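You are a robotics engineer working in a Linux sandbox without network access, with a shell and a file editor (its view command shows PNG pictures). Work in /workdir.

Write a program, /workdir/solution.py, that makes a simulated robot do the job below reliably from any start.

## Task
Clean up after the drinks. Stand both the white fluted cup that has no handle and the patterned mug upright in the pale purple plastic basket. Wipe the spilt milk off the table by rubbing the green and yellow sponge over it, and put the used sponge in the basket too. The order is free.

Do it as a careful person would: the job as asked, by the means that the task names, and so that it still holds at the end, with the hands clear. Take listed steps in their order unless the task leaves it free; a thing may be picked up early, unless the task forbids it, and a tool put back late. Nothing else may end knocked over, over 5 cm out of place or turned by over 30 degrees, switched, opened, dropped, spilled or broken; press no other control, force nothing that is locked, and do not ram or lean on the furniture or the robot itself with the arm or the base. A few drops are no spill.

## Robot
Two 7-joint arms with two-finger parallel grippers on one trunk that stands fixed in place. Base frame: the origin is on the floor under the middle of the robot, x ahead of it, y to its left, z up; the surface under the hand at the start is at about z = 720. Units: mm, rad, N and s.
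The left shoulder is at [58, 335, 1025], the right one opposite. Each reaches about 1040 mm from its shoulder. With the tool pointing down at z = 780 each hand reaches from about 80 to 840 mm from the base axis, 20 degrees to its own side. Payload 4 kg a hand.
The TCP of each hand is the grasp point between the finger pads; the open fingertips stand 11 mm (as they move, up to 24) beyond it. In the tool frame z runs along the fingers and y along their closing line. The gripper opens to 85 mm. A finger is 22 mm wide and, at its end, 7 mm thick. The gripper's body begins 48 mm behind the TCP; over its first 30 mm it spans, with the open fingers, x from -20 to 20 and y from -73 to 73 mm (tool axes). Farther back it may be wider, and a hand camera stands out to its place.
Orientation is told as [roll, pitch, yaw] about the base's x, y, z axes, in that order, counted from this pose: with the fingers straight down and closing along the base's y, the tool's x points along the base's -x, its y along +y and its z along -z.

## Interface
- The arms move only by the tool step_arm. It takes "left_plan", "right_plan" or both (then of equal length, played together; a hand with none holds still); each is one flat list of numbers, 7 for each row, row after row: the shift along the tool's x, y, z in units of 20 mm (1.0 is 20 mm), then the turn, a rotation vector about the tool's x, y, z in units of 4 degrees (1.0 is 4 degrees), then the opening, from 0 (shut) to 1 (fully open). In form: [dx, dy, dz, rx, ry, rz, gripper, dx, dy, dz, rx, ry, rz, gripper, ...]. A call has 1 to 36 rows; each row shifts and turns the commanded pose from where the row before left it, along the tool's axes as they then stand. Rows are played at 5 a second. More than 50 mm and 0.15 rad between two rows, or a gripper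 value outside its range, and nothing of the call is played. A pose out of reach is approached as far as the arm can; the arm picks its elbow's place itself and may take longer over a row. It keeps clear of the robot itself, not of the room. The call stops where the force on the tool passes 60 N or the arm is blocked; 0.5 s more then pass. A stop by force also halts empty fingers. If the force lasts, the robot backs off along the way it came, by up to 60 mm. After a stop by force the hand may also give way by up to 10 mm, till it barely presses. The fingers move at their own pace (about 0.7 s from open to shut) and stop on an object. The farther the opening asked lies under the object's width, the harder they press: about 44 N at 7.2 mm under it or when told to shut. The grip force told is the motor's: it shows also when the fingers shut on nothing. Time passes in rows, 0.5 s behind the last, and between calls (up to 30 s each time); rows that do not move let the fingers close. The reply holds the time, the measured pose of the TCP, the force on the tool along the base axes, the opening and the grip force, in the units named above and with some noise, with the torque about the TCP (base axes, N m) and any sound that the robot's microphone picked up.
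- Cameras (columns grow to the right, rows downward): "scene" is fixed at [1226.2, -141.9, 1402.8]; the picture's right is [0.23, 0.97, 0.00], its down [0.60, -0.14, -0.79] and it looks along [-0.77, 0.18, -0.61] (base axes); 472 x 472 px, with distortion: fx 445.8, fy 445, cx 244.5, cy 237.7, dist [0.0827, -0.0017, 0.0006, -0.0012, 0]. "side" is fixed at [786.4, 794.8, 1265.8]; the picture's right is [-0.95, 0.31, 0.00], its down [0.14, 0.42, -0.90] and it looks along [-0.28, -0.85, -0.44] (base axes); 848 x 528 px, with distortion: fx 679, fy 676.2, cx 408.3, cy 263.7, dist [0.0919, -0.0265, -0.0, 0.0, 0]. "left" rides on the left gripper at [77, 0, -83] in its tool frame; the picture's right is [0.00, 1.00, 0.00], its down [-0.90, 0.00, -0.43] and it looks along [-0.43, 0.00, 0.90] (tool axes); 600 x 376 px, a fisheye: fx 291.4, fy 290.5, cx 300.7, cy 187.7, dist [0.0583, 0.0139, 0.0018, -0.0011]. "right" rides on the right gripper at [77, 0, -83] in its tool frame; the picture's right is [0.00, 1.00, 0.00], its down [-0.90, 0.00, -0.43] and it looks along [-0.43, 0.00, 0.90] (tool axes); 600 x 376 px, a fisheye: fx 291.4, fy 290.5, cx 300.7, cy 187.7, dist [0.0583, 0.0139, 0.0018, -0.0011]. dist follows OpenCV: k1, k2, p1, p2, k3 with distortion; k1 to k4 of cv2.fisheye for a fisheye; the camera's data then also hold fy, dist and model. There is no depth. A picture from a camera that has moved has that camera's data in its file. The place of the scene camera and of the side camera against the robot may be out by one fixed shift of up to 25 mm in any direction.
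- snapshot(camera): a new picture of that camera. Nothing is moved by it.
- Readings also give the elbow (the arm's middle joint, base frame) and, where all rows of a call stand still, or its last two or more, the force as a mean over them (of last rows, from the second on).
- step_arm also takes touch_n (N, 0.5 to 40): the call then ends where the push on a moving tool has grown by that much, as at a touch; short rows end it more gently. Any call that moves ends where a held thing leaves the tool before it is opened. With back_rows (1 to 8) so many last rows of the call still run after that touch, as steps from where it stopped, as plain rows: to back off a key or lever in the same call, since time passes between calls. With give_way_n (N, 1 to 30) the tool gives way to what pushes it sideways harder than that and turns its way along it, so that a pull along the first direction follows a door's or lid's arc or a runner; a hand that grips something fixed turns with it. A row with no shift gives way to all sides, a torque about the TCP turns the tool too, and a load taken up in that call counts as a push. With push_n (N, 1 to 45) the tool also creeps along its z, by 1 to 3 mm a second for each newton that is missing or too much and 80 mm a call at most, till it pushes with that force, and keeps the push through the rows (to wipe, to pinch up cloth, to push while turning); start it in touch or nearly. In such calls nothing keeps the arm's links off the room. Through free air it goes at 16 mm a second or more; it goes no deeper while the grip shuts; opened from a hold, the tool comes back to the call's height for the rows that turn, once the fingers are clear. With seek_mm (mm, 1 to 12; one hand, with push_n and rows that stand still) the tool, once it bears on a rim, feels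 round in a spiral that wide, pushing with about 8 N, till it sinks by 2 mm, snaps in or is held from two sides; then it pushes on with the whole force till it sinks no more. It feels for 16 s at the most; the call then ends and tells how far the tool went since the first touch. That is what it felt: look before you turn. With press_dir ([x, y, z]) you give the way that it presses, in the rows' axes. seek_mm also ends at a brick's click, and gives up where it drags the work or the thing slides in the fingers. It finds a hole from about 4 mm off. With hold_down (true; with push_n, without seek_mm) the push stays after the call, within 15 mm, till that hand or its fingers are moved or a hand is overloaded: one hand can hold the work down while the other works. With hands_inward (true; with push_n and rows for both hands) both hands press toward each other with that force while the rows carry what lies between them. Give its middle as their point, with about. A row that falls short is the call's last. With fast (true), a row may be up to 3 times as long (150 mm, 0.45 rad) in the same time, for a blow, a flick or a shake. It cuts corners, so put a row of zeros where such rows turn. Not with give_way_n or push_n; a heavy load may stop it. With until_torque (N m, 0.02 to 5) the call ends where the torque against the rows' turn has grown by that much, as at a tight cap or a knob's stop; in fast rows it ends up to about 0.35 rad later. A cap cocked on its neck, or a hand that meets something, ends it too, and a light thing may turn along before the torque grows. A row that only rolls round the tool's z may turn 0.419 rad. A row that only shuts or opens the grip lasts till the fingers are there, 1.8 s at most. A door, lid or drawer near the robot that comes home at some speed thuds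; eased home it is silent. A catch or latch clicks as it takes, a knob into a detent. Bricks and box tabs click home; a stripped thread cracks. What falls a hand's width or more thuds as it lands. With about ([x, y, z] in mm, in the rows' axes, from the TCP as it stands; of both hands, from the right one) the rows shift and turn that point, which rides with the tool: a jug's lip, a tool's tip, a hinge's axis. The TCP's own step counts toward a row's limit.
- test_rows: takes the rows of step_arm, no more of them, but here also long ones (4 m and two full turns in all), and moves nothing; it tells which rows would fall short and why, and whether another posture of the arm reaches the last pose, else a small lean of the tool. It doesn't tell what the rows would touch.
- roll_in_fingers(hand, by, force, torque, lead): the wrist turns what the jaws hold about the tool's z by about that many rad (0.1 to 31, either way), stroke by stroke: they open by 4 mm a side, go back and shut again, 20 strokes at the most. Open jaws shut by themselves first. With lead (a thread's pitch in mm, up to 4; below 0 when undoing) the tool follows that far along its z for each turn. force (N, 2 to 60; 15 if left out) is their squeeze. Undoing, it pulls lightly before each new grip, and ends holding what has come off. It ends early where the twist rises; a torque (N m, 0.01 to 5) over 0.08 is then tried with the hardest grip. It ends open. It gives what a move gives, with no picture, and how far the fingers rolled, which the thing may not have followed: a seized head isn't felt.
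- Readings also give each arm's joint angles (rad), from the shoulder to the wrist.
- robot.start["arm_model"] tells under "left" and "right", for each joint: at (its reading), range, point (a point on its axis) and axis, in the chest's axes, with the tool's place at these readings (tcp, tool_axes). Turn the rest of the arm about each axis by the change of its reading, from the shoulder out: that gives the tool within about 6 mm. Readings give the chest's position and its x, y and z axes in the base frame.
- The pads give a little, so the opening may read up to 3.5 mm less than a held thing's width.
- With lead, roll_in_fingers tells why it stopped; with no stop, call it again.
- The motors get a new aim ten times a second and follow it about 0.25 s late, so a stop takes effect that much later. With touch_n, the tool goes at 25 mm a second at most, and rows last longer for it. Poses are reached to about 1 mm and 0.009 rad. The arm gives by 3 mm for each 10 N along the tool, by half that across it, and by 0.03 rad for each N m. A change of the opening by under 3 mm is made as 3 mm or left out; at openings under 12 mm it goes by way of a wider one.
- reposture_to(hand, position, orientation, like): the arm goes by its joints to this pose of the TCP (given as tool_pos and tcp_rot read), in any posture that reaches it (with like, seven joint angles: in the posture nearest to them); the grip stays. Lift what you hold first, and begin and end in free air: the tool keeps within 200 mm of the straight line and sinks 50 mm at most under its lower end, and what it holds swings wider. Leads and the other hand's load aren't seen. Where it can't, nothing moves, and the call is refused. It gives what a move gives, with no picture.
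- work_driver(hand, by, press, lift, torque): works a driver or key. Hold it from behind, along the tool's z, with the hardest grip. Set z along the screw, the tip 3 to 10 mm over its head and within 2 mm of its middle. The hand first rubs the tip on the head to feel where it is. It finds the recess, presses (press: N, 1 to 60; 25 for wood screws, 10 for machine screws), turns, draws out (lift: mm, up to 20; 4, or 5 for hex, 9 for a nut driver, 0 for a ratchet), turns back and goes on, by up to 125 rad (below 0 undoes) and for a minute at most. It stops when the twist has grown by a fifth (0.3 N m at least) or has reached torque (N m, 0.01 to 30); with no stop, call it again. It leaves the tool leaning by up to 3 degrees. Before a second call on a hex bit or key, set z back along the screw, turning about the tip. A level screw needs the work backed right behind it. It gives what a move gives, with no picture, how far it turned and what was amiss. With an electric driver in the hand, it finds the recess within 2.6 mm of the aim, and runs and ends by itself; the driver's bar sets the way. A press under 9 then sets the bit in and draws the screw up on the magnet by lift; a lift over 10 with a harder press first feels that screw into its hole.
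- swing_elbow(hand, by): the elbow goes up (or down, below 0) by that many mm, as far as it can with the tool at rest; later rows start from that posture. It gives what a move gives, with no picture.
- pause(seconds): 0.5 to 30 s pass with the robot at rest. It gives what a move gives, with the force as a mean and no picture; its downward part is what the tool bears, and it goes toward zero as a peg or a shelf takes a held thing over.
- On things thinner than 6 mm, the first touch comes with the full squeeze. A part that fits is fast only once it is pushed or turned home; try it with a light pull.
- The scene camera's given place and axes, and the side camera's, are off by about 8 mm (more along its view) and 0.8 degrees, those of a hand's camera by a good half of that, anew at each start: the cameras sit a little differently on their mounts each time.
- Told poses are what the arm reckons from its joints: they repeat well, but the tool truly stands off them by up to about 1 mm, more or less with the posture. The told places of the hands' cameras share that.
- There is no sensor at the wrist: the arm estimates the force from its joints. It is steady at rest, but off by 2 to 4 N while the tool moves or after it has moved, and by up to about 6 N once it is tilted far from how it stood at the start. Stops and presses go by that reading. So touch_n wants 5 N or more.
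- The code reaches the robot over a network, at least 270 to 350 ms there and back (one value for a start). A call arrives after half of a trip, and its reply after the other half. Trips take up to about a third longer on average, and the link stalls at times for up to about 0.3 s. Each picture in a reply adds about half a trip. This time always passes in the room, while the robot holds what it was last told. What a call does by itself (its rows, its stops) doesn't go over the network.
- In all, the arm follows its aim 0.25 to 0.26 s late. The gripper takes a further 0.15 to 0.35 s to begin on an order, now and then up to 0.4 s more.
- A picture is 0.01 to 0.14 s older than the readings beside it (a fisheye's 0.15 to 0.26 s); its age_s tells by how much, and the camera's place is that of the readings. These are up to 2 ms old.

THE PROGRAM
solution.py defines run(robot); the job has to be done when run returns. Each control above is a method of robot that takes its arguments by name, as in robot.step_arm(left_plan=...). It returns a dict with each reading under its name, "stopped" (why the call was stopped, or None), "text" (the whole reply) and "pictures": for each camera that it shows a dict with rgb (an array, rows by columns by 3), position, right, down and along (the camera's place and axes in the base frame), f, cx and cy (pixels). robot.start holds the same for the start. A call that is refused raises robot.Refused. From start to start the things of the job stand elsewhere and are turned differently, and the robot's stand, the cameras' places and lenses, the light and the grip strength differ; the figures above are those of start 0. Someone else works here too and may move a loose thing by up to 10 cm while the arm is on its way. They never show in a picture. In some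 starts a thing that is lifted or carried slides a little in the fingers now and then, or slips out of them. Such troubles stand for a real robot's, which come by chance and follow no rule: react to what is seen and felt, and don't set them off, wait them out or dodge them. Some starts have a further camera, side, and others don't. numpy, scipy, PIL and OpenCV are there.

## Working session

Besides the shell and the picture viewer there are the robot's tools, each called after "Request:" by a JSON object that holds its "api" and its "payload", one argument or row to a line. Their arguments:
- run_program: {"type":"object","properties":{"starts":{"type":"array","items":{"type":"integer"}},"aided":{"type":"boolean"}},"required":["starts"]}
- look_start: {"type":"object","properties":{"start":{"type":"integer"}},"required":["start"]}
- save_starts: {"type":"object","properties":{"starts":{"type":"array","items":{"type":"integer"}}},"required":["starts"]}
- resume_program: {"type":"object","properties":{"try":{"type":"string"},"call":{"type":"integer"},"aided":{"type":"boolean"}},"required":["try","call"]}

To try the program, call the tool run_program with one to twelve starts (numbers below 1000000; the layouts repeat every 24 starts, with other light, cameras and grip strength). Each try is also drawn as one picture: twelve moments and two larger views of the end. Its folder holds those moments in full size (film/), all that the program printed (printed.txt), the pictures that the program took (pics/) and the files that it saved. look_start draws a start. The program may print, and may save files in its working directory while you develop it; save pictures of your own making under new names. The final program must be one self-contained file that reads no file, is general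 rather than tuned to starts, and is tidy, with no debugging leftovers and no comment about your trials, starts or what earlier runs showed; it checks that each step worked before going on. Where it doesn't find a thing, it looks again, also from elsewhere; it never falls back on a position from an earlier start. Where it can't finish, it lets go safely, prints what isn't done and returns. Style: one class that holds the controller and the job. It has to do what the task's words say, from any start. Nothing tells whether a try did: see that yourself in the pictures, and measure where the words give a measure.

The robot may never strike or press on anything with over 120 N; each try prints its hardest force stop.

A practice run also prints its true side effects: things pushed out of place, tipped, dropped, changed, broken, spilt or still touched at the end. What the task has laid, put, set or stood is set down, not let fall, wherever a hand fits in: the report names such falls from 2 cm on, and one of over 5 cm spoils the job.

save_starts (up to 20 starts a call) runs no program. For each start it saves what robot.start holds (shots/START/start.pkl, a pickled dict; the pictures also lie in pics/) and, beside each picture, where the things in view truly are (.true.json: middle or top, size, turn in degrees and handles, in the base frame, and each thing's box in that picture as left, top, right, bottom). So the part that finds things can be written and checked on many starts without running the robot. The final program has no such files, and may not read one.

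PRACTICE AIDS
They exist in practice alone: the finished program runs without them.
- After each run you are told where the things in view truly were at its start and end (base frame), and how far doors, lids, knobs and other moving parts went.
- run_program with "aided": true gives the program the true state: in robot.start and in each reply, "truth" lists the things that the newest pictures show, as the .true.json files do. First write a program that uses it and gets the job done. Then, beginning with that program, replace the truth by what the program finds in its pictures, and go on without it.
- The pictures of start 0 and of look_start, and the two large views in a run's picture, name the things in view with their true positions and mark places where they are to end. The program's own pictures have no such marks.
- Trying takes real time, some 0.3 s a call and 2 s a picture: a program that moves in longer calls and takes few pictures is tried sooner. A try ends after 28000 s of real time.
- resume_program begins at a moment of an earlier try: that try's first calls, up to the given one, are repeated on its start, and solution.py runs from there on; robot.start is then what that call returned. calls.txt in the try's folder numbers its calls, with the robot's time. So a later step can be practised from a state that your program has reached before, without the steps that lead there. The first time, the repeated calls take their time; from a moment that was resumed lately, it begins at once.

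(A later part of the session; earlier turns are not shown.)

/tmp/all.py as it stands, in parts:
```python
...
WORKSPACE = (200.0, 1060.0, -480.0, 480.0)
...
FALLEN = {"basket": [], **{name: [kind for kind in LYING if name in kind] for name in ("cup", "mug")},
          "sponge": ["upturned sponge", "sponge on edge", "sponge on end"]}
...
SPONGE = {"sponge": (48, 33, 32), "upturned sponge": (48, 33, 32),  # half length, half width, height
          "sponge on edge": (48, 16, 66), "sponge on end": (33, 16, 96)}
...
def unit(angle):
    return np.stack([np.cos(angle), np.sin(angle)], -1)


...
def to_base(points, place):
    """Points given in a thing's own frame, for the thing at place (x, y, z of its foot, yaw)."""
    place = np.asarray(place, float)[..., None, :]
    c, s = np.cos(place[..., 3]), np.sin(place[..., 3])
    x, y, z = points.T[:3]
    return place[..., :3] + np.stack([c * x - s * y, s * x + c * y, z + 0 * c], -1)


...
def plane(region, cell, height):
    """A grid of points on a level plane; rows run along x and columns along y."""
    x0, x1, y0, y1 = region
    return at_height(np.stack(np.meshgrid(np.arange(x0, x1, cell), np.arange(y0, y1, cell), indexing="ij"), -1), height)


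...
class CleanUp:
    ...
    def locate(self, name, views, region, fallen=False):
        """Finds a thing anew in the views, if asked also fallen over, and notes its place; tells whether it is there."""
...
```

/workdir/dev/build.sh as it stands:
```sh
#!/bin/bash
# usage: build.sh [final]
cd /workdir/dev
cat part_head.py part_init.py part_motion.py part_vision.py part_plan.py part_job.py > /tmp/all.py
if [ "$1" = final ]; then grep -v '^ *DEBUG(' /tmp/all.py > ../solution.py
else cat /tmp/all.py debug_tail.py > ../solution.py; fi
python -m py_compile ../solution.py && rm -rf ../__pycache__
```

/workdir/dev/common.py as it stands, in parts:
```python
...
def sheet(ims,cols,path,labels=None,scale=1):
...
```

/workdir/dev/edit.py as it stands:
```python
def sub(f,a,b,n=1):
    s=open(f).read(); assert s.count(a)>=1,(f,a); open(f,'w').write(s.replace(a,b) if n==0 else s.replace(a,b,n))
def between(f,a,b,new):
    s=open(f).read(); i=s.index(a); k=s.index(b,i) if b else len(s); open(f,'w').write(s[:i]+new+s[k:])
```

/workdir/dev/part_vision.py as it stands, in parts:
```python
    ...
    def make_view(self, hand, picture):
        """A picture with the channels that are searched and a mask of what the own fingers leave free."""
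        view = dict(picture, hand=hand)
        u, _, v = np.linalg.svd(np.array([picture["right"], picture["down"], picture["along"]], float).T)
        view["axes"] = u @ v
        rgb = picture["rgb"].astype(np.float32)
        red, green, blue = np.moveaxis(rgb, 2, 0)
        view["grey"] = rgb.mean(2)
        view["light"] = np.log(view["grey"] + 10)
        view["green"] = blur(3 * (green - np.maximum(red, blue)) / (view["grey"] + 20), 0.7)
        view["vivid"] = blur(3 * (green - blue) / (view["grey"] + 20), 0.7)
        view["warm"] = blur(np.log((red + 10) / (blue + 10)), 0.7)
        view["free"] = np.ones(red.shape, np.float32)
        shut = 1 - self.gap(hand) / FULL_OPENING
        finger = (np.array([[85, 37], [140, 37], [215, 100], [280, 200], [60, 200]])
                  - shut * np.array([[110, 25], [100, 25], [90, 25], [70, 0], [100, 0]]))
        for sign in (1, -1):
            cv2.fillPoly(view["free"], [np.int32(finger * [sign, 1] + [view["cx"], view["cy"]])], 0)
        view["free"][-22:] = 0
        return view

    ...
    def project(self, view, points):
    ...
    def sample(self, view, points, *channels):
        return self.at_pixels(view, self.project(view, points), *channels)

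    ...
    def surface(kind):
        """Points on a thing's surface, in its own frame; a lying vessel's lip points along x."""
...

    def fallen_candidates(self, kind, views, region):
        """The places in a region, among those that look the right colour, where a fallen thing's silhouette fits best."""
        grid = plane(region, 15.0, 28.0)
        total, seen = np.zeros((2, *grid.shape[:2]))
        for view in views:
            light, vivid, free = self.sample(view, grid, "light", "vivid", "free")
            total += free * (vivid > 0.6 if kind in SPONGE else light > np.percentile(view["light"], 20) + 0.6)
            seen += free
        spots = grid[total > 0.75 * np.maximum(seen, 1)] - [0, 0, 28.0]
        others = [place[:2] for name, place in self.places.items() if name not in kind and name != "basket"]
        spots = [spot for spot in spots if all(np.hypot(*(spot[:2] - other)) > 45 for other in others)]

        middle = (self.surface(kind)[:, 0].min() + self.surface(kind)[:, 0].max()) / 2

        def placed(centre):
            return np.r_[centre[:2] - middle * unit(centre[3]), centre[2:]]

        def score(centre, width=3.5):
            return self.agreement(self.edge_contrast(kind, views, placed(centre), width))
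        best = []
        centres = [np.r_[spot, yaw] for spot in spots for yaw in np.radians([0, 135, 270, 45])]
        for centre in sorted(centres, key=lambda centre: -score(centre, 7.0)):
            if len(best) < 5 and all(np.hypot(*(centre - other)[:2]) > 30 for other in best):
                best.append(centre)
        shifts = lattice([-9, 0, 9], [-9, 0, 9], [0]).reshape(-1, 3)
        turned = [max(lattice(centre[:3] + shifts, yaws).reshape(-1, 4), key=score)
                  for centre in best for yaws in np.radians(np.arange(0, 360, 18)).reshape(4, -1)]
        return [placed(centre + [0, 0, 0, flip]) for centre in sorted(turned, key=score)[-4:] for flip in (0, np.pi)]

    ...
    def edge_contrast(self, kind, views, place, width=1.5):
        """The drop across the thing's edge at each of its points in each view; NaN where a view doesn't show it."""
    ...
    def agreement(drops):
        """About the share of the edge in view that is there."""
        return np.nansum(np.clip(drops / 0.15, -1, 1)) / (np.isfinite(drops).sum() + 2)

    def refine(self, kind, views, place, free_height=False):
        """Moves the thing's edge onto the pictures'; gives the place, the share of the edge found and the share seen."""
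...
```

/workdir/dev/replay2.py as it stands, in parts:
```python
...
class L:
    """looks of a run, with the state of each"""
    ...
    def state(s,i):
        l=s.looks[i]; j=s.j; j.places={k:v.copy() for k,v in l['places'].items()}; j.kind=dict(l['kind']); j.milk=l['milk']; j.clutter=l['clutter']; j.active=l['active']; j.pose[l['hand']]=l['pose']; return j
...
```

```bash
cd /workdir/dev; cat part_plan.py part_job.py
```

```text
    # ------------------------------------------------------------------ planning

    @staticmethod
    def hand_spheres(gap):
        """The hand as spheres (x, y, z, radius) in the tool's frame."""
        y, tip = gap / 2, np.sqrt(57.15 ** 2 - (gap / 2 - 4.9) ** 2) - 32
        finger = np.array([[7, y + 3.5, tip - 4, 4.5], [7, y + 3.5, tip - 16, 4.5], [7, y + 5, tip - 28, 6],
                           [6, y + 14, tip - 42, 9], [11, y + 24, tip - 52, 9], [9, y / 2 + 43, tip - 72, 11]])
        body = [[0, 0, -100, 39], [0, 45, -95, 22], [0, -45, -95, 22], [0, 0, -150, 44], [0, 0, -200, 48],
                [0, 0, -255, 48], [0, 0, -310, 55], [55, 0, -110, 22], [88, 0, -100, 30], [-52, 0, -115, 18]]
        return np.concatenate([finger * [a, b, 1, 1] for a in (1, -1) for b in (1, -1)] + [body])

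    def obstacles(self, but=None):
        return np.concatenate([self.cloud(name) for name in self.places if name != but])

    def nearness(self, centres, radii, obstacles):
        """The cost of spheres (along the last but one axis) for coming near known things and the vaguer clutter."""
        costs = []
        for points in (obstacles, self.clutter):
            distance = cKDTree(points).query(centres, distance_upper_bound=np.max(radii) + 25)[0]
            costs.append(crowding((distance - radii).min(-1)))
        return costs[0] + np.minimum(costs[1], 6.0)

    def hand_cost(self, hand, poses, gap, obstacles, lift=LIFT):
        """The cost of going down to each pose from above: infinite if out of reach or blocked."""
        slack = np.minimum(self.slack(hand, poses), self.slack(hand, shifted(poses, up=lift)))
        cost = np.where(slack < 0, np.inf, (np.maximum(0.3 - slack, 0) / 0.25) ** 2 + 4 * poses[..., 4] ** 2)
        valid = poses[np.isfinite(cost)]
        if len(valid):
            spheres = self.hand_spheres(gap)
            centres = valid[:, None, :3] + spheres[:, :3] @ np.swapaxes(tool_axes(valid), 1, 2)
            above_table = (centres[..., 2] - spheres[:, 3]).min(1) - TABLE
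            swept = np.concatenate([centres + [0, 0, up] for up in (0, 22, 44)], 1)
            near = self.nearness(swept, np.tile(spheres[:, 3], 3), obstacles)
            cost[np.isfinite(cost)] += np.where(above_table < 2, np.inf, near)
        return cost

    def thing_cost(self, name, places, obstacles):
        return self.nearness(to_base(self.surface(self.kind[name])[::2], places), 0.0, obstacles)

    def in_basket(self, name, place=None):
        place = self.places.get(name) if place is None else place
        if place is None or "basket" not in self.places:
            return False
        return (np.abs(to_own(place, self.places["basket"])) < BASKET_FLOOR[:2]).all()

    def foot_height(self, kind, place):
        if not self.in_basket(kind, place):
            return 0.0
        return BASKET_FLOOR[2] + (5.0 if kind in SPONGE else 0.0)

    def basket_spots(self, name):
        """Where a thing may be set down in the basket: vessels side by side at the bare end, the sponge opposite."""
        spots = lattice([-75, -55], [-20, 0, 20], [0]) if name == "sponge" else lattice([70, 80, 90], [-60, -51, 51, 60], [0])
        spots = to_base(spots.reshape(-1, 3), self.places["basket"])
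        return spots + [0, 0, self.foot_height(name, spots[0])]

    def table_spots(self, name):
        """Free spots, amid those where things have stood, from which one arm can carry on with upright fingers."""
        hull = cv2.convexHull(np.float32(self.on_table))
        spots = np.array([spot for spot in plane(WORKSPACE, 30.0, 0.0).reshape(-1, 3)
                          if cv2.pointPolygonTest(hull, tuple(spot[:2]), True) > -20])
        taken = np.concatenate([self.obstacles(name), self.clutter] + ([] if self.milk is None else [self.milk]))
        room = np.minimum(cKDTree(taken[:, :2]).query(spots[:, :2])[0], 110)
        goal = self.milk.mean(0) if name == "sponge" and self.milk is not None else self.basket_spots(name).mean(0)
        shoulders = SHOULDER[:2] * [[1, 1], [1, -1]]
        reach = np.maximum(np.linalg.norm(spots[:, None, :2] - shoulders, axis=-1),
                           np.linalg.norm(goal[:2] - shoulders, axis=-1) - 100).min(1)
        score = room - np.maximum(reach - 660, 0) - 0.03 * np.linalg.norm(spots - goal, axis=1)
        usable = (room > 55) & ~np.array([self.in_basket(name, spot) for spot in spots])
        return spots[usable][np.argsort(-score[usable])[:10]]

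    def pick_options(self, hand, name):
        """Grasps by lean and by variant, with their costs."""
        kind, place, obstacles = self.kind[name], self.places[name], self.obstacles(name)
        if kind in LIP_HEIGHT:
            headings, skews, setbacks = lattice(HEADINGS, [0], [0]).reshape(-1, 3).T
        else:
            soft = (np.radians([-12, 0, 12]), [0, 18]) if kind in SPONGE else ([0], [0])
            headings, skews, setbacks = lattice(wrap(place[3]) + np.arange(-2, 3) * np.pi, *soft).reshape(-1, 3).T
        poses = lattice(LEANS, [place[:3] + [0, 0, GRASP_HEIGHT[kind]]], headings + skews)[:, 0][..., [1, 2, 3, 4, 0]]
        poses = shifted(poses, ahead=-setbacks, up=-4 * np.sin(poses[..., 4]) * (kind in SPONGE))
        if kind == "mug":
            cloud = self.cloud(name)
            obstacles = np.concatenate([obstacles, cloud[np.linalg.norm(cloud[:, :2] - place[:2], axis=1) > 42]])
        cost = self.hand_cost(hand, poses, FULL_OPENING, obstacles) + setbacks / 18 + 7 * np.abs(skews)
        return poses, cost + 0.1 * np.abs(poses[..., 3] - self.pose[hand][3])

    def drop_options(self, hand, name, spots, leans, offset, turns):
        """Poses (by lean, spot and heading) that set a thing, whose foot is offset from the hand, on the spots;
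        and their costs (by lean, turn, spot and heading) for the turns that it may have against the hand."""
        obstacles = self.obstacles(name)
        poses = shifted(lattice(leans, spots, HEADINGS)[..., [1, 2, 3, 4, 0]], *-np.asarray(offset))
        yaws = np.radians(np.arange(0, 360, 10))
        fit = self.thing_cost(name, lattice(spots, yaws), obstacles)
        if self.kind[name] in LYING:
            fit += 2 + 2 * np.cos(yaws)
        index = np.int64(np.round((np.asarray(turns)[:, None] + HEADINGS) / yaws[1])) % len(yaws)
        return poses, self.hand_cost(hand, poses, FULL_OPENING, obstacles)[:, None] + np.moveaxis(fit[:, index], 1, 0)

    def best_carry(self, options, limit=np.inf):
        """The hand and the grasp of the cheapest (cost, hand, grasp, release) with a way between the two, or None."""
        for cost, hand, pick, drop in sorted(options, key=lambda option: option[0]):
            if cost < limit and self.route(hand, shifted(pick, up=LIFT), shifted(drop, up=LIFT), True)[1]:
                return hand, pick
        return None

    def plan_transfer(self, name, spots, limit=np.inf):
        """The hand and the grasp with which a thing is best taken to one of the spots, or None."""
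        options, offset = [], [0, 0, -GRASP_HEIGHT[self.kind[name]]]
        for hand in SIDE if len(spots) else ():
            picks, pick_cost = self.pick_options(hand, name)
            usable = np.isfinite(pick_cost).any(1)
            if not usable.any():
                continue
            picks, pick_cost, headings = picks[usable], pick_cost[usable], picks[0, :, 3]
            drops, cost = self.drop_options(hand, name, spots, LEANS[usable], offset, self.places[name][3] - headings)
            cost += pick_cost[..., None, None] + 0.2 * np.abs(headings[:, None, None] - HEADINGS) + 0.5 * (hand != self.active)
            for lean, pick, spot, drop in zip(*np.unravel_index(np.argsort(cost, None)[:60], cost.shape)):
                options.append((cost[lean, pick, spot, drop], hand, picks[lean, pick], drops[lean, spot, drop]))
        return self.best_carry(options, limit)

    def plan_stand_up(self, name):
        """The hand and the grasp, leaning from the lip to the foot, with which a lying vessel is best stood up."""
        kind, place, obstacles = self.kind[name], self.places[name], self.obstacles(name)
        spots, options = self.table_spots(name), []
        for hand, turn, lean in itertools.product(SIDE, (0, np.pi), STAND_UP_LEANS if len(spots) else ()):
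            headings, lean = wrap(place[3] + turn) + 2 * np.pi * np.arange(-1, 2), lean * np.cos(turn)
            picks = lattice([place[:3] + [0, 0, GRASP_HEIGHT[kind]]], headings, [lean]).reshape(-1, 5)
            drops = lattice(spots + [0, 0, GRASP_HEIGHT[name]], HEADINGS, [righted(kind, lean, turn)]).reshape(-1, 5)
            cost = np.add.outer(*(self.hand_cost(hand, poses, FULL_OPENING, obstacles) for poses in (picks, drops)))
            cost += 0.2 * np.abs(picks[:, 3:4] - drops[:, 3])
            for pick, drop in zip(*np.unravel_index(np.argsort(cost, None)[:20], cost.shape)):
                options.append((cost[pick, drop], hand, picks[pick], drops[drop]))
        return self.best_carry(options)

    def plan_drop(self, spots, lean):
        """The pose in which the held thing is best set on one of the spots, or None."""
        if not len(spots):
            return None
        hand, start = self.active, self.pose[self.active]
        drops, cost = self.drop_options(hand, self.held, spots, [lean], self.hold[:3], self.hold[3:])
        drops, cost = drops.reshape(-1, 5), (cost[0, 0] + 0.2 * np.abs(HEADINGS - start[3])).ravel()
        for index in np.argsort(cost)[:60]:
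            if np.isfinite(cost[index]) and self.route(hand, start, shifted(drops[index], up=LIFT), True)[1]:
                return drops[index]
        return None

    def wipe_options(self, hand, lean):
        """For each heading and each margin round the milk, the strokes along the fingers' closing line that cover it;
        and their costs."""
        kind, obstacles, plans = self.kind["sponge"], self.obstacles("sponge"), []
        headings, margins = lattice(HEADINGS, WIPE_MARGINS).reshape(-1, 2).T
        for heading, margin in zip(headings, margins):
            centre = np.r_[at_height(self.milk[:, :2].mean(0), GRASP_HEIGHT[kind]), heading, lean]
            own, inset = to_own(self.milk, centre), np.array(SPONGE[kind][:2]) - margin
            first, last = own.min(0) + inset, own.max(0) - inset
            lanes = np.linspace(first[0], last[0], int(abs(last[0] - first[0]) / 35) + 2)
            plans.append(np.array([[shifted(centre, lane, end) for end in (first[1], last[1])] for lane in lanes]))
        corners = np.array([plan[[0, -1]].reshape(4, 5) for plan in plans])
        cost = self.hand_cost(hand, corners, GRASP_OPENING[kind], obstacles)
        cost += self.thing_cost("sponge", corners[..., :4] - [0, 0, GRASP_HEIGHT[kind], 0], obstacles)
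        return plans, cost.max(1) + (max(WIPE_MARGINS) - margins) / 6 + 0.2 * np.abs(headings - self.pose[hand][3])

    def plan_wipe_grasp(self):
        """The hand and the near-upright grasp of the sponge that serve best for wiping, or None."""
        best, best_cost = None, np.inf
        spots, offset = self.basket_spots("sponge"), [0, 0, -GRASP_HEIGHT[self.kind["sponge"]]]
        for hand in SIDE:
            picks, pick_cost = self.pick_options(hand, "sponge")
            for k, lean in enumerate(LEANS[LEANS <= WIPE_LEAN]):
                if pick_cost[k].min() < best_cost:
                    stowing = self.drop_options(hand, "sponge", spots, [lean], offset, [0])[1].min()
                    cost = pick_cost[k].min() + self.wipe_options(hand, lean)[1].min() + min(stowing, 5.0)
                    if cost < best_cost:
                        best, best_cost = (hand, picks[k, pick_cost[k].argmin()]), cost
        return best

    def plan_hook(self):
        """The hand, the pose behind the sponge and the pose to which it is drawn from there, or None."""
        place, others = self.places["sponge"], self.obstacles("sponge")
        taken = cKDTree(np.concatenate([others, self.clutter] + ([] if self.milk is None else [self.milk]))[:, :2])
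        best, best_cost = None, np.inf
        for hand in SIDE:
            shoulder = SHOULDER[:2] * [1, SIDE[hand]]
            for heading in np.radians(np.arange(-70, 71, 5)):
                own = to_own(self.cloud("sponge"), np.r_[place[:3], heading])
                behind = own[np.abs(own[:, 1]) < HOOK_OPENING / 2 + 9, 0].max() + 21
                starts = shifted(lattice([np.r_[place[:2], TABLE + 32, heading]], LEANS)[0], ahead=behind)
                cost = self.hand_cost(hand, starts, HOOK_OPENING, others, lift=50.0) + (behind - 54) / 5
                way = place[:2] - np.arange(0.0, 261, 20)[:, None] * unit(heading)
                room = np.minimum.accumulate(taken.query(way)[0])
                reach = np.linalg.norm(way - shoulder, axis=1)
                left = np.where(room > 62, np.maximum(reach - 660, 0) / 15 + crowding(room - 60), np.inf)[3:]
                if cost.min() + left.min() < best_cost:
                    start = starts[cost.argmin()]
                    end = shifted(start, ahead=-20.0 * (left.argmin() + 3) - 10)
                    end[4] = next((lean for lean in LEANS if lean >= min(start[4], 0.25)
                                   and self.slack(hand, np.r_[end[:2], end[2] + LIFT, heading, lean]) > 0), start[4])
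                    best, best_cost = (hand, start, end), cost.min() + left.min()
        return best

    # ------------------------------------------------------------------ keeping track

    def locate(self, name, views, region, fallen=False):
        """Finds a thing anew in the views, if asked also fallen over, and notes its place; tells whether it is there."""
        kind, old = self.kind[name], self.places.get(name)
        place = None
        if old is not None and kind == name:
            place = self.fit(kind, views, old)[1]
        elif old is not None and not fallen:
            place = self.fit(kind, views, old, least=0.55)[1]
        if place is None:
            detected = self.detect([name], views, region)
            if not detected and (fallen or kind != name):
                detected = self.detect(FALLEN[name], views, region)
            if not detected:
                return False
            kind, place = detected
        if kind == "mug":
            yaw, clearness = self.handle_direction(views, place)
            place[3] = yaw if clearness > 0.2 or old is None else old[3]
        if kind == "basket" and old is None:
            place = self.bare_end(views, place)
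        elif kind == "basket" and abs(wrap(place[3] - old[3])) > np.pi / 2:
            place[3] = wrap(place[3] + np.pi)
        if place is None:
            return False
        DEBUG(kind, place, None if old is None else place - old)
        self.kind[name], self.places[name] = kind, place
        return True

    def look_over(self, spot):
        """A view of a spot from above, with the hand that gets there most easily."""
        poses = lookout(lattice([at_height(spot[:2], 220.0)], HEADINGS, LEANS).reshape(-1, 5))
        cost = {hand: np.maximum(0.3 - self.slack(hand, poses), 0) * 5 + np.abs(poses[:, 4] - 0.25)
                + 0.1 * np.abs(poses[:, 3] - self.pose[hand][3]) for hand in SIDE}
        hand = min(cost, key=lambda hand: cost[hand].min())
        self.travel(hand, poses[cost[hand].argmin()])
        return self.look(hand)

    def find_from_near(self, name):
        place = self.places.get(name)
        return place is not None and self.locate(name, [self.look_over(place)], around(place, 130.0))

    def survey(self, shift):
        """Looks over the whole table with both hands and finds everything."""
        first = not self.places
        views = [self.make_view(hand, self.robot.start["pictures"][hand]) for hand in SIDE] if first else []
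        for hand in SIDE:
            self.rise(hand)
            self.attempt(self.untangle, hand)
        for x, y, z, heading, lean in ((600, 200, 1100, -90, 12), (690, 200, 1080, 0, 25), (430, 200, 1110, 0, 0)):
            self.go({hand: np.array([x, side * (y + shift), z - shift, *np.radians([side * heading, lean])])
                     for hand, side in SIDE.items()})
            views += [self.look(hand) for hand in SIDE]
        if first:
            self.calibrate(views)
            DEBUG("mount", *self.mount.values(), SAVE(self.mount))
        for name in FALLEN:
            if not self.locate(name, views, WORKSPACE, fallen=True) and not self.find_from_near(name):
                self.places.pop(name, None)
            elif name != "basket" and not self.in_basket(name):
                self.on_table.append(self.places[name][:2])
        if self.find_milk(views):
            self.wiped = False
            self.on_table += list(self.milk[::20, :2])
        self.clutter = self.find_clutter(views)
        DEBUG("survey", self.milk is not None and self.milk.mean(0), len(self.clutter))

    def still_there(self, name, tolerance):
        """Looks at a thing from where the hand is, or else from above; tells whether the hand saw it in its place."""
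        old = self.places[name]
        if not self.locate(name, [self.look(self.active)], around(old, 130.0)):
            if not self.find_from_near(name):
                raise RuntimeError(f"the {name} is not where it was")
            return False
        change = self.places[name] - old
        turn = 0.0 if self.kind[name] == "cup" else abs(np.sin(change[3]) if name == "sponge" else wrap(change[3]))
        return np.hypot(*change[:2]) < tolerance and turn < 0.25

    def check_basket(self):
        """Makes sure that the basket's rim is where it was, stepping aside if the held thing hides most of it."""
        hand, views = self.active, []
        for pose in shifted([self.pose[self.active]] * 4, ahead=[0, -130, 0, 0], left=[0, 0, 130, -130]):
            if not views or self.slack(hand, pose) > 0:
                self.travel(hand, pose)
                views.append(self.look(hand))
                drops = self.edge_contrast("basket", views, self.places["basket"], 2.5)
                if np.isfinite(drops).any(0).mean() > 0.35:
                    break
        DEBUG("rim", len(views), np.isfinite(drops).any(0).mean(), self.agreement(drops))
        if np.isfinite(drops).sum() > 20 and self.agreement(drops) < 0.65:
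            raise RuntimeError("the basket has been moved")

    def held_place(self, pose):
        return np.r_[shifted(pose, *self.hold[:3])[:3], pose[3] + self.hold[3]]

    def grips(self):
        if self.held == "sponge":
            return self.reading[self.active + "_gripper_force"] > 2.5
        return self.gap(self.active) > GRASP_OPENING[self.held] + 4

    # ------------------------------------------------------------------ handling

    def pick(self, name, plan):
        """Takes a thing with the grasp that plan() gives, planning anew whenever it turns out to have moved;
        tells whether there was a grasp."""
        for _ in range(5):
            choice = plan()
            if choice is None:
                return False
            (hand, grasp), kind, planned = choice, self.kind[name], self.places[name]
            DEBUG("pick", kind, hand, grasp[:3], np.degrees(grasp[3:]))
            self.travel(hand, shifted(grasp, ahead=-70 * np.sin(grasp[4]), up=LIFT))
            if not self.still_there(name, 8.0) or self.kind[name] != kind:
                continue
            seen = grasp + np.r_[self.places[name][:2] - planned[:2], 0, 0, 0]
            self.move(hand, shifted(seen, up=100), shifted(seen, up=52), step=20.0)
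            if kind == name and not self.still_there(name, 6.0):
                continue
            grasp[:2] += self.places[name][:2] - planned[:2]
            self.move(hand, shifted(grasp, up=50))
            if self.feel(hand, grasp) > 5:
                raise RuntimeError(f"the fingers met something on their way to the {name}")
            self.set_opening(hand, GRASP_OPENING[kind])
            place = self.places.pop(name)
            turn = 0.0 if kind in SPONGE else place[3] - grasp[3]
            self.held, self.hold = name, np.r_[to_own(place, grasp)[0], 0, place[2] - self.pose[hand][2], turn]
            DEBUG("gripped", self.gap(hand), self.reading[hand + "_gripper_force"])
            if not self.grips():
                raise RuntimeError(f"the fingers missed the {name}")
            self.rise(hand)
            return True
        raise RuntimeError(f"the {name} keeps moving")

    def release(self):
        hand, place = self.active, self.held_place(self.pose[self.active])
        self.places[self.held] = np.r_[place[:2], TABLE + self.foot_height(self.held, place), place[3]]
        self.held = None
        self.set_opening(hand, FULL_OPENING)
        self.rise(hand)

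    def set_down(self, spots, lean=None):
        """Sets the held thing down on the best of the spots; tells whether one of them could be reached."""
        hand, name = self.active, self.held
        drop = self.plan_drop(spots, self.pose[hand][4] if lean is None else lean)
        if drop is None:
            return False
        DEBUG("drop", name, hand, drop[:3], np.degrees(drop[3:]))
        self.travel(hand, shifted(drop, up=LIFT))
        if self.in_basket(name, self.held_place(drop)):
            self.check_basket()
            self.travel(hand, shifted(drop, up=LIFT))
        short = self.feel(hand, shifted(drop, up=-10), 6.0) - 10
        DEBUG("touch", short, self.gap(hand), self.reading[hand + "_contact_force"])
        if short > 32:
            raise RuntimeError(f"the {name} met something on its way down")
        self.release()
        self.still_there(name, 10.0)
        return True

    def bring_nearer(self, name):
        """Moves a thing on the table to where the hands can work with it."""
        limit = 7.0 if name == "sponge" and self.plan_hook() else np.inf
        if self.pick(name, lambda: self.plan_transfer(name, self.table_spots(name), limit)):
            if not self.set_down(self.table_spots(name)):
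                raise RuntimeError(f"there is no room to set the {name} down")
        elif name != "sponge" or not self.hook_sponge():
            raise RuntimeError(f"the {name} is out of reach")

    def hook_sponge(self):
        """Draws the sponge nearer with the fingertips behind its far side; tells whether they can get there."""
        for _ in range(4):
            choice = self.plan_hook()
            if choice is None:
                return False
            hand, start, end = choice
            DEBUG("hook", hand, start[:3], np.degrees(start[3:]), end[:3], np.degrees(end[3:]))
            self.travel(hand, shifted(start, ahead=-100, up=LIFT))
            if not self.still_there("sponge", 5.0):
                continue
            self.opening[hand] = HOOK_OPENING
            self.move(hand, shifted(start, up=50), step=25.0)
            if self.feel(hand, start) > 6:
                raise RuntimeError("the fingers met something behind the sponge")
            self.move(hand, end, step=12.0)
            self.move(hand, shifted(end, ahead=8, up=40), step=15.0)
            self.opening[hand] = FULL_OPENING
            self.move(hand, shifted(end, ahead=-60, up=LIFT))
            self.places["sponge"][:2] += (end - start)[:2]
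            self.still_there("sponge", 5.0)
            return True
        raise RuntimeError("the sponge keeps moving")

    def stand_up(self, name):
        """Turns a lying vessel upright in the air and sets it on the table."""
        if not self.pick(name, lambda: None if self.kind[name] == name else self.plan_stand_up(name)):
            if self.kind[name] != name:
                self.bring_nearer(name)
            return
        kind, hold = self.kind[name], self.hold
        self.kind[name], self.hold = name, np.array([0, 0, -GRASP_HEIGHT[name], 0])
        if not self.set_down(self.table_spots(name), righted(kind, self.pose[self.active][4], hold[3])):
            self.kind[name], self.hold = kind, hold
            raise RuntimeError(f"there is no room to stand the {name} up")

    def stow(self, name):
        """Puts a thing in the basket, by way of the table if no single grasp will do."""
        for relays in range(5):
            limit = 9.0 if relays == 0 else np.inf
            if self.kind[name] in LYING:
                self.stand_up(name)
            elif not self.held and not self.pick(name, lambda: self.plan_transfer(name, self.basket_spots(name), limit)):
                self.bring_nearer(name)
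            elif self.set_down(self.basket_spots(name)):
                return
            elif not self.set_down(self.table_spots(name)):
                break
        raise RuntimeError(f"found no way to take the {name} to the basket")

    def rub(self):
        """Presses the held sponge on the table and rubs it to and fro, lane by lane, over the whole spill."""
        hand = self.active
        plans, cost = self.wipe_options(hand, self.pose[hand][4])
        if not np.isfinite(cost.min()):
            raise RuntimeError("the milk can't be reached with the sponge")
        lanes = shifted(plans[cost.argmin()], ahead=-self.hold[0])
        DEBUG("wipe", lanes[0, 0, :3], lanes[-1, -1, :3], np.degrees(lanes[0, 0, 3:]), len(lanes), cost.min())
        self.travel(hand, shifted(lanes[0, 0], up=LIFT))
        if self.feel(hand, shifted(lanes[0, 0], up=3)) > 25:
            raise RuntimeError("the sponge met something above the milk")
        for near, far in lanes:
            strokes = np.array([near] * 2 + [far, far, near, near] * (WIPE_PASSES // 2))
            strokes[:, 2] = self.pose[hand][2]
            self.move(hand, *strokes, step=34.0, push_n=WIPE_FORCE, press_dir=(-tool_axes(near)[2]).tolist())
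            DEBUG("stroke", self.pose[hand][:3], self.gap(hand), self.reading[hand + "_gripper_force"], self.reading[hand + "_contact_force"])
            if not self.grips():
                raise RuntimeError("the sponge left the fingers")
        return lanes.mean((0, 1))

    def wipe(self):
        """Rubs over the milk until none is seen and another round no longer changes how the table looks."""
        for _ in range(4):
            if self.pick("sponge", self.plan_wipe_grasp):
                break
            self.bring_nearer("sponge")
        else:
            raise RuntimeError("the sponge can't be held for wiping")
        hand, middle = self.active, self.rub()
        sides = shifted(lookout(shifted([middle] * 2, up=190)), left=[-190, 190])
        slack = self.slack(hand, sides)
        sides, before = sides[slack >= min(slack.max(), 0.05)], None
        for _ in range(5):
            views = []
            for pose in sides:
                self.travel(hand, pose)
                views.append(self.look(hand))
            change = max(self.changed_area(*pair, self.milk) for pair in zip(before, views)) if before else np.inf
            DEBUG("change", change)
            if not self.find_milk(views) and change < 100:
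                self.wiped = True
                return
            before = views
            self.rub()
        raise RuntimeError("some milk stays on the table")

    # ------------------------------------------------------------------ the job

    def undone(self):
        steps = [name for name in ("cup", "mug") if not self.in_basket(name) or self.kind[name] != name]
        if not self.wiped:
            return steps + ["milk", "sponge"]
        return steps + ([] if self.in_basket("sponge") else ["sponge"])

    def unseen(self, step):
        seen = {*self.places, self.held, None if self.milk is None else "milk"}
        return {"basket", step, "sponge" if step == "milk" else step} - seen

    def let_go(self):
        """Sets down whatever is still held and frees the hand."""
        hand = self.active
        if self.held and self.grips() and not self.set_down(self.table_spots(self.held)):
            self.feel(hand, shifted(self.pose[hand], up=TABLE - self.held_place(self.pose[hand])[2] - 10), 6.0)
            self.release()
        self.held = None
        if hand:
            self.set_opening(hand, FULL_OPENING)
            self.rise(hand)

    def attempt(self, action, *arguments):
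        try:
            action(*arguments)
            return True
        except (RuntimeError, self.robot.Refused) as trouble:
            print("Trouble:", trouble)
            DEBUG("TROUBLE", trouble)
            return False

    def run(self):
        """Looks, does what is left, and looks again, until nothing is left or only steps that failed too often."""
        failures = collections.Counter()
        for count in range(3 * TRIES):
            if not self.attempt(self.survey, 40.0 * (count % 3)):
                continue
            steps = [step for step in self.undone() if failures[step] < TRIES]
            if not steps:
                break
            for step in steps:
                if step == "sponge" and not self.wiped and failures["milk"] < TRIES:
                    continue
                if self.unseen(step):
                    print("Can't see:", ", ".join(self.unseen(step)))
                    failures[step] += 1
                elif not (self.attempt(self.wipe) if step == "milk" else self.attempt(self.stow, step)):
                    failures[step] += 1
                    self.attempt(self.let_go) or self.attempt(self.let_go)
                    break
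        self.attempt(self.park, SIDE)
        print("Not done: " + ", ".join(self.undone()) if self.undone() else "Done.")


def run(robot):
    CleanUp(robot).run()
```

```bash
cd /workdir/dev; cat debug_tail.py faults.py replay2.py lg.sh milkcheck.py edit.py; cat t16.py t18.py; ls /workdir /workdir/*/ | head -100
```

```text
import pickle
_LOG, _JOB, _LOOKS = [], [], []
FAULTS, SKIP_WIPE = {}, False
def DEBUG(*args):
    out = []
    for a in args:
        if isinstance(a, (np.ndarray, list, float, np.floating)):
            a = np.round(np.asarray(a, float), 1 if np.abs(a).max() > 7 else 2).tolist()
        out.append(str(a))
    _LOG.append('%5.1f ' % (_JOB[0].reading['time'] if _JOB else 0) + ' '.join(out))
def SAVE(mount):
    pickle.dump(mount, open('mount.pkl', 'wb')); return ''
class Logged(CleanUp):
    def look(self, hand):
        _LOOKS.append(dict(hand=hand, pose=self.pose[hand].copy(), gap=self.gap(hand), held=self.held, hold=self.hold, active=self.active, time=self.reading['time'],
                           places={k: v.copy() for k, v in self.places.items()}, kind=dict(self.kind), milk=self.milk, clutter=self.clutter))
        return super().look(hand)
    def set_down(self, spots, lean=None):
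        fault = FAULTS.pop(self.held, None)
        if fault:
            fault(self)
        return super().set_down(spots, lean)
    def wipe(self):
        if SKIP_WIPE:
            raise SystemError
        return super().wipe()
    def rub(self):
        fault = FAULTS.pop('rub', None)
        if fault:
            fault(self)
        return super().rub()
class Proxy:
    def __init__(self, robot):
        self.robot, self.start = robot, dict(robot.start)
        if 'left' not in (self.start.get('pictures') or {}) or 'right' not in self.start['pictures']:
            robot.pause(seconds=2.0)
            self.start['pictures'] = {hand: robot.snapshot(camera=hand)['pictures'][hand] for hand in SIDE}
    def __getattr__(self, name):
        return getattr(self.robot, name)
def run(robot):
    robot = Proxy(robot)
    job = Logged(robot); _JOB.append(job)
    try:
        job.run()
    except SystemError:
        pass
    finally:
        open('log.txt', 'w').write('\n'.join(_LOG) + '\n'); pickle.dump(_LOOKS, open('looks.pkl', 'wb'))

def _lose(job):
    hand = job.active; was = job.opening[hand]
    job.set_opening(hand, FULL_OPENING)
    job.move(hand, shifted(job.pose[hand], up=60)); job.set_opening(hand, was)
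    raise RuntimeError('forced drop')
def topple(lean=62, height=70, ahead=0):
    def fault(job):
        hand = job.active; p = shifted(job.pose[hand], ahead=ahead); p[4] += np.radians(lean)
        job.move(hand, p); p = p.copy(); p[2] = TABLE + height; job.move(hand, p); _lose(job)
    return fault
def into_basket(lean=45, height=125):
    def fault(job):
        hand = job.active; drop = job.plan_drop(job.basket_spots(job.held), job.pose[hand][4])
        p = shifted(drop, up=LIFT); p[:2] = (p[:2] + job.places['basket'][:2]) / 2; job.travel(hand, p)
        p = p.copy(); p[4] += np.radians(lean); job.move(hand, p); p = p.copy(); p[2] = TABLE + height; job.move(hand, p); _lose(job)
    return fault
from replay import *
class L:
    """looks of a run, with the state of each"""
    def __init__(s,run):
        s.looks=pickle.load(open(f'/workdir/runs/{run}/looks.pkl','rb')); p=pics(run); keys=[k for k in p if isinstance(k,int)]
        keys=keys[len(keys)-len(s.looks):]; s.keys=keys; s.p=p
        s.j=CleanUp(types.SimpleNamespace(start=load(0))); s.j.mount=pickle.load(open(f'/workdir/runs/{run}/mount.pkl','rb'))
    def view(s,i):
        l=s.looks[i]; c,p=s.p[s.keys[i]]; assert c==l['hand']; j=s.j; j.reading=dict(j.reading); j.reading[c+'_finger_gap']=l['gap']; return j.make_view(c,p)
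    def state(s,i):
        l=s.looks[i]; j=s.j; j.places={k:v.copy() for k,v in l['places'].items()}; j.kind=dict(l['kind']); j.milk=l['milk']; j.clutter=l['clutter']; j.active=l['active']; j.pose[l['hand']]=l['pose']; return j
    def at(s,t): return min(range(len(s.looks)),key=lambda i:abs(s.looks[i]['time']-t))
def crop(j,v,kind,place,size=260,z=2,extra=()):
    im=cv2.resize(v["rgb"],None,fx=z,fy=z,interpolation=cv2.INTER_CUBIC)
    im=(im*(0.6+0.4*cv2.resize(v['free'],None,fx=z,fy=z)[...,None])).astype(np.uint8)
    for pl,col in [(place,(255,0,0))]+[(e,(0,255,0)) for e in extra]:
        for p in j.edge_pixels(kind,v,pl,0)[0]: cv2.circle(im,(int(p[0]*z+z/2),int(p[1]*z+z/2)),1,col,-1)
    c=(j.project(v,place[:3]+[0,0,38])*z).astype(int); h=size//2
    im=cv2.copyMakeBorder(im,h,h,h,h,cv2.BORDER_CONSTANT)
    return im[c[1]:c[1]+size,c[0]:c[0]+size] if 0<c[0]<600*z and 0<c[1]<376*z else None
#!/bin/bash
# lg.sh run... : the log without the plain sightings
for r in "$@"; do echo "== $r"; grep -v '^.....\s\(lying mug\|lying cup\|basket\|cup\|mug\|sponge\|off\|mount\|held\|patch\|detect\|joints\) ' /workdir/runs/$r/log.txt | grep -v " stroke \| rim " | tr -d '[],' | cut -c1-${W:-110}; done
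from replay2 import *
import warnings; warnings.simplefilter('ignore')
ims=[];lab=[]
for run in sys.argv[1:]:
    r=L(run); m=r.looks[-1]['milk']
    if m is None: continue
    G=plane(around(m.mean(0),100),1.0,0.5); out=[]
    for idx in (range(6),range(len(r.looks)-6,len(r.looks))):
        Ls=[]
        for i in idx:
            g,f=r.j.sample(r.view(i),G,'grey','free'); Ls.append(np.where(f>.99,g,np.nan))
        a=np.nan_to_num(np.nanmedian(Ls,0)); out.append(np.clip(a/np.median(a)*70,0,255).astype(np.uint8))
    ims.append(np.dstack([np.hstack(out)]*3)); lab.append(run[4:])
sheet(ims,4,'a.png',lab,0.9)
def sub(f,a,b,n=1):
    s=open(f).read(); assert s.count(a)>=1,(f,a); open(f,'w').write(s.replace(a,b) if n==0 else s.replace(a,b,n))
def between(f,a,b,new):
    s=open(f).read(); i=s.index(a); k=s.index(b,i) if b else len(s); open(f,'w').write(s[:i]+new+s[k:])
from replay2 import *
r=L('015_start18')
for i in (16,17,18,19,20,21,22,38,39,40,52,53,54,[0,1,2,3,4,5],[8,9,10,11,12,13],[32,33,34,35,36,37],[46,47,48,49,50,51]):
    vs=[r.view(k) for k in np.atleast_1d(i)]; j=r.state(np.atleast_1d(i)[0]); t=time.time()
    d=j.detect(FALLEN['mug'],vs,WORKSPACE if len(vs)>1 else around([680,180],130.))
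    print(i,d and d[1][[0,1,3]],S._LOG[-1][20:],'%.1fs'%(time.time()-t))
from replay2 import *
for run,name,t in (('019_start6','cup',59.5),('019_start21','cup',61.5),('019_start15','cup',65.9),('015_start18','mug',133.8),('016_start18','mug',215.9)):
    r=L(run); i=max(k for k in range(len(r.looks)-1) if r.looks[k]['time']<t+0.1); vs=[r.view(k) for k in range(i-5,i+1)]; j=r.state(i); t0=time.time(); o=[]
    for n in ('basket','cup','mug','sponge'):
        if n!=name: j.kind[n]=n; j.locate(n,vs,WORKSPACE)
    c=j.fallen_candidates(FALLEN[name][1],vs,WORKSPACE)
    for kind in FALLEN[name]:
        p,f,s=max((j.refine(kind,vs,p) for p in c),key=lambda x:x[1]); o.append('%.2f %s'%(f,p[[0,1,3]].round(1)))
    print(run,[r.looks[k]['time'] for k in (i-5,i)],*o,'%.0fs'%(time.time()-t0))
/workdir:
dev
pics
runs
shots
solution.py
start0

/workdir/dev/:
E0.pkl
a.png
b.png
build.sh
common.py
debug_tail.py
edit.py
faults.py
film.py
hand0.png
lab.py
lg.sh
milkcheck.py
mounts.pkl
part_head.py
part_init.py
part_job.py
part_motion.py
part_plan.py
part_vision.py
probe_grasp.py
reach.py
replay.py
replay2.py
scene0.png
scene1.png
show.py
survey_probe.py
t1.py
t10.py
t11.py
t12.py
t13.py
t14.py
t15.py
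t16.py
t16b.py
t17.py
t18.py
t19.py
t2.py
t3.py
t4.py
t5.py
t6.py
t7.py
t8.py
t9.py
test_vis.py
vis.py

/workdir/pics/:

/workdir/runs/:
003_start0
004_start7
005_start7
006_start0
006_start1
006_start10
006_start11
006_start2
006_start3
006_start4
006_start5
006_start6
006_start7
006_start8
006_start9
007_start0
007_start2
007_start3
007_start8
008_start0
008_start1
008_start12
008_start17
008_start18
008_start19
008_start21
008_start23
008_start4
008_start7
009_start10
009_start11
009_start13
009_start14
009_start15
009_start16
009_start20
```

```bash
cd /workdir/dev; ./build.sh; cat > t20.py <<'E'
from replay2 import *
r=L('019_start6'); t=59.5; i=max(k for k in range(len(r.looks)-1) if r.looks[k]['time']<t+0.1); vs=[r.view(k) for k in range(i-5,i+1)]; j=r.state(i)
print(j.places, [r.looks[k]['time'] for k in range(i-5,i+1)])
grid = plane(WORKSPACE, 15.0, 28.0); total, seen = np.zeros((2, *grid.shape[:2]))
for view in vs:
    light, free = j.sample(view, grid, "light", "free"); total += free*(light > np.percentile(view["light"], 20) + 0.6); seen+=free
a=int((695-200)/15); b=int((105+480)/15)
print(grid[a,b]); print(total[a-3:a+4,b-3:b+4]); print(seen[a-3:a+4,b-3:b+4])
kind=FALLEN['cup'][1]; middle=(j.surface(kind)[:,0].min()+j.surface(kind)[:,0].max())/2
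def sc(c,w): return j.agreement(j.edge_contrast(kind,vs,np.r_[c[:2]-middle*unit(c[3]),c[2:]],w))
print([sc(np.array([695,105,720,a]),7.) for a in np.radians([0,135,270,45])])
spots=grid[total > 0.75 * np.maximum(seen, 1)] - [0, 0, 28.0]
print(spots[np.hypot(spots[:,0]-695,spots[:,1]-105)<30])
ims=[]
for v in vs:
    im=v['rgb'].copy()
    p=j.project(v,np.array([696,110,750.])); cv2.circle(im,(int(p[0]),int(p[1])),30,(255,0,0),1); ims.append(im)
sheet(ims,3,'a.png',None,0.8)
E
python t20.py
```

```text
{'basket': array([ 385.37, -200.46,  720.  ,   -0.09]), 'mug': array([ 705.52, -320.07,  720.  ,    1.52]), 'sponge': array([555.09, 217.19, 720.  ,   1.49])} [51.3, 51.3, 56.0, 56.0, 59.5, 59.5]
[695. 105. 748.]
[[0.   0.   0.   0.   0.   0.   0.  ]
 [0.   0.   0.22 2.   2.   3.   1.  ]
 [1.   3.   3.   3.   3.   3.   2.  ]
 [2.   3.   3.   1.   2.   3.   3.  ]
 [2.   3.   3.   2.   1.   3.   2.  ]
 [1.   3.   3.   3.   3.   2.   1.  ]
 [0.   1.   2.   3.   0.   0.   0.  ]]
[[2.   2.   2.   2.   2.   3.   3.  ]
 [2.88 2.53 2.22 2.   2.   3.   3.  ]
 [3.   3.   3.   3.   3.   3.   3.  ]
 [3.   3.   3.   3.   3.   3.   3.  ]
 [3.   3.   3.   3.   3.   3.   3.  ]
 [3.   3.   3.   3.   3.   3.   3.  ]
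 [3.   3.   3.   3.   3.   3.   3.  ]]
[np.float64(0.7536005259987837), np.float64(0.8804269813629518), np.float64(0.84837825569564), np.float64(0.8351378667922247)]
[[680.  90. 720.]
 [680. 105. 720.]
 [680. 120. 720.]
 [695.  90. 720.]
 [710.  90. 720.]]
```

View /workdir/dev/a.png

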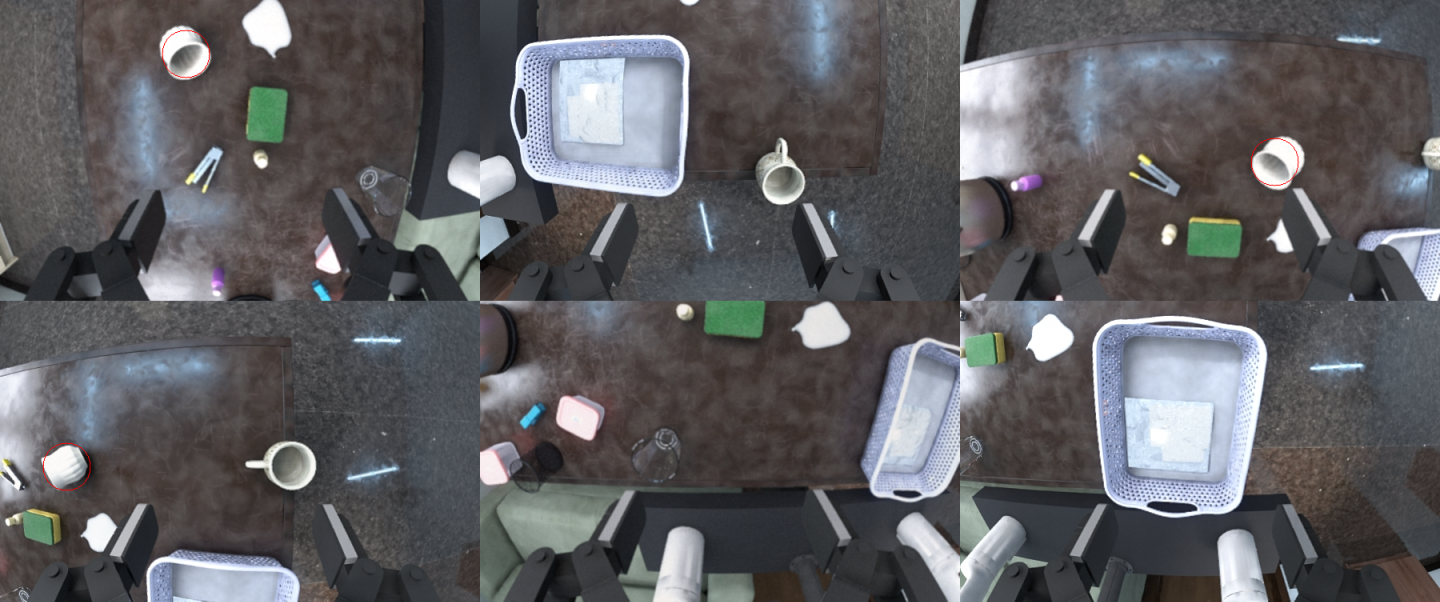

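```bash
cd /workdir/dev; python - <<'E'
from edit import *
f='part_vision.py'
between(f,'''        grid = plane(region, 15.0, 28.0)
        total, seen''','''        others = [place''','''        grid = plane(region, 15.0, 28.0)
        coloured = cv2.morphologyEx(np.uint8(self.coloured_share(kind, views, grid) > 0.75), cv2.MORPH_CLOSE, np.ones((3, 3)))
        spots = grid[coloured > 0] - [0, 0, 28.0]
''')
sub(f,'''    def fallen_candidates(self''','''    def coloured_share(self, kind, views, points):
        """For each point, the share of the views that show the colour of such a thing there."""
        total, seen = np.zeros((2, *points.shape[:-1]))
        for view in views:
            pale, vivid, free = self.sample(view, points, "pale", "vivid", "free")
            total += free * (vivid if kind in SPONGE else pale > 0.6)
            seen += free
        return total / np.maximum(seen, 1)

    def fallen_candidates(self''')
sub(f,'free * (vivid if kind in SPONGE else pale > 0.6)','free * ((vivid if kind in SPONGE else pale) > 0.6)')
sub(f,'''        view["green"] =''','''        view["pale"] = view["light"] - np.percentile(view["light"], 20)
        view["green"] =''')
E
./build.sh; cat > t21.py <<'E'
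from replay2 import *
for run,name,t in (('019_start6','cup',59.5),('019_start21','cup',61.5),('019_start15','cup',65.9),('015_start18','mug',133.8),('016_start18','mug',215.9)):
    r=L(run); i=max(k for k in range(len(r.looks)-1) if r.looks[k]['time']<t+0.1); vs=[r.view(k) for k in range(i-5,i+1)]; j=r.state(i); t0=time.time(); o=[]
    for n in ('basket','cup','mug','sponge'):
        if n!=name: j.kind[n]=n; j.locate(n,vs,WORKSPACE)
    c=j.fallen_candidates(FALLEN[name][1],vs,WORKSPACE)
    for kind in FALLEN[name]:
        p,f,s=max((j.refine(kind,vs,p) for p in c),key=lambda x:x[1]); o.append('%.2f %s c%.2f|'%(f,p[[0,1,3]].round(1), j.coloured_share(kind,vs,to_base(j.surface(kind),p)[None]).mean()))
    print(run,[r.looks[k]['time'] for k in (i-5,i)],*o,'%.0fs'%(time.time()-t0))
E
python t21.py
```

```text
019_start6 [51.3, 59.5] 0.68 [697.1 114.3   1.9] c0.84| 0.80 [696.8 113.6   2. ] c0.85| 0.97 [695.8 110.4   2.2] c0.87| 0.92 [696.  110.    2.2] c0.90| 13s
019_start21 [52.3, 61.5] 0.93 [558.8 -67.3   3.7] c0.94| 0.82 [562.5 -66.1   3.7] c0.84| 0.66 [565.1 -66.9   3.9] c0.81| 0.63 [565.7 -65.5   3.8] c0.80| 15s
019_start15 [56.6, 65.9] 0.99 [428.1 122.4   4.2] c0.90| 0.83 [429.6 123.9   4.3] c0.88| 0.77 [430.7 122.6   4.4] c0.88| 0.77 [433.  124.4   4.5] c0.85| 14s
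015_start18 [124.2, 133.8] 0.93 [723.6 274.6   5.9] c0.89| 0.76 [723.7 272.9   5.8] c0.85| 0.67 [720.  274.    5.8] c0.80| 0.59 [718.4 276.6   5.9] c0.81| 15s
016_start18 [207.7, 215.9] 0.93 [677.5 173.    3.7] c0.91| 0.73 [677.1 173.6   3.6] c0.87| 0.65 [678.8 174.7   3.6] c0.87| 0.60 [684.5 176.7   3.7] c0.84| 16s
```

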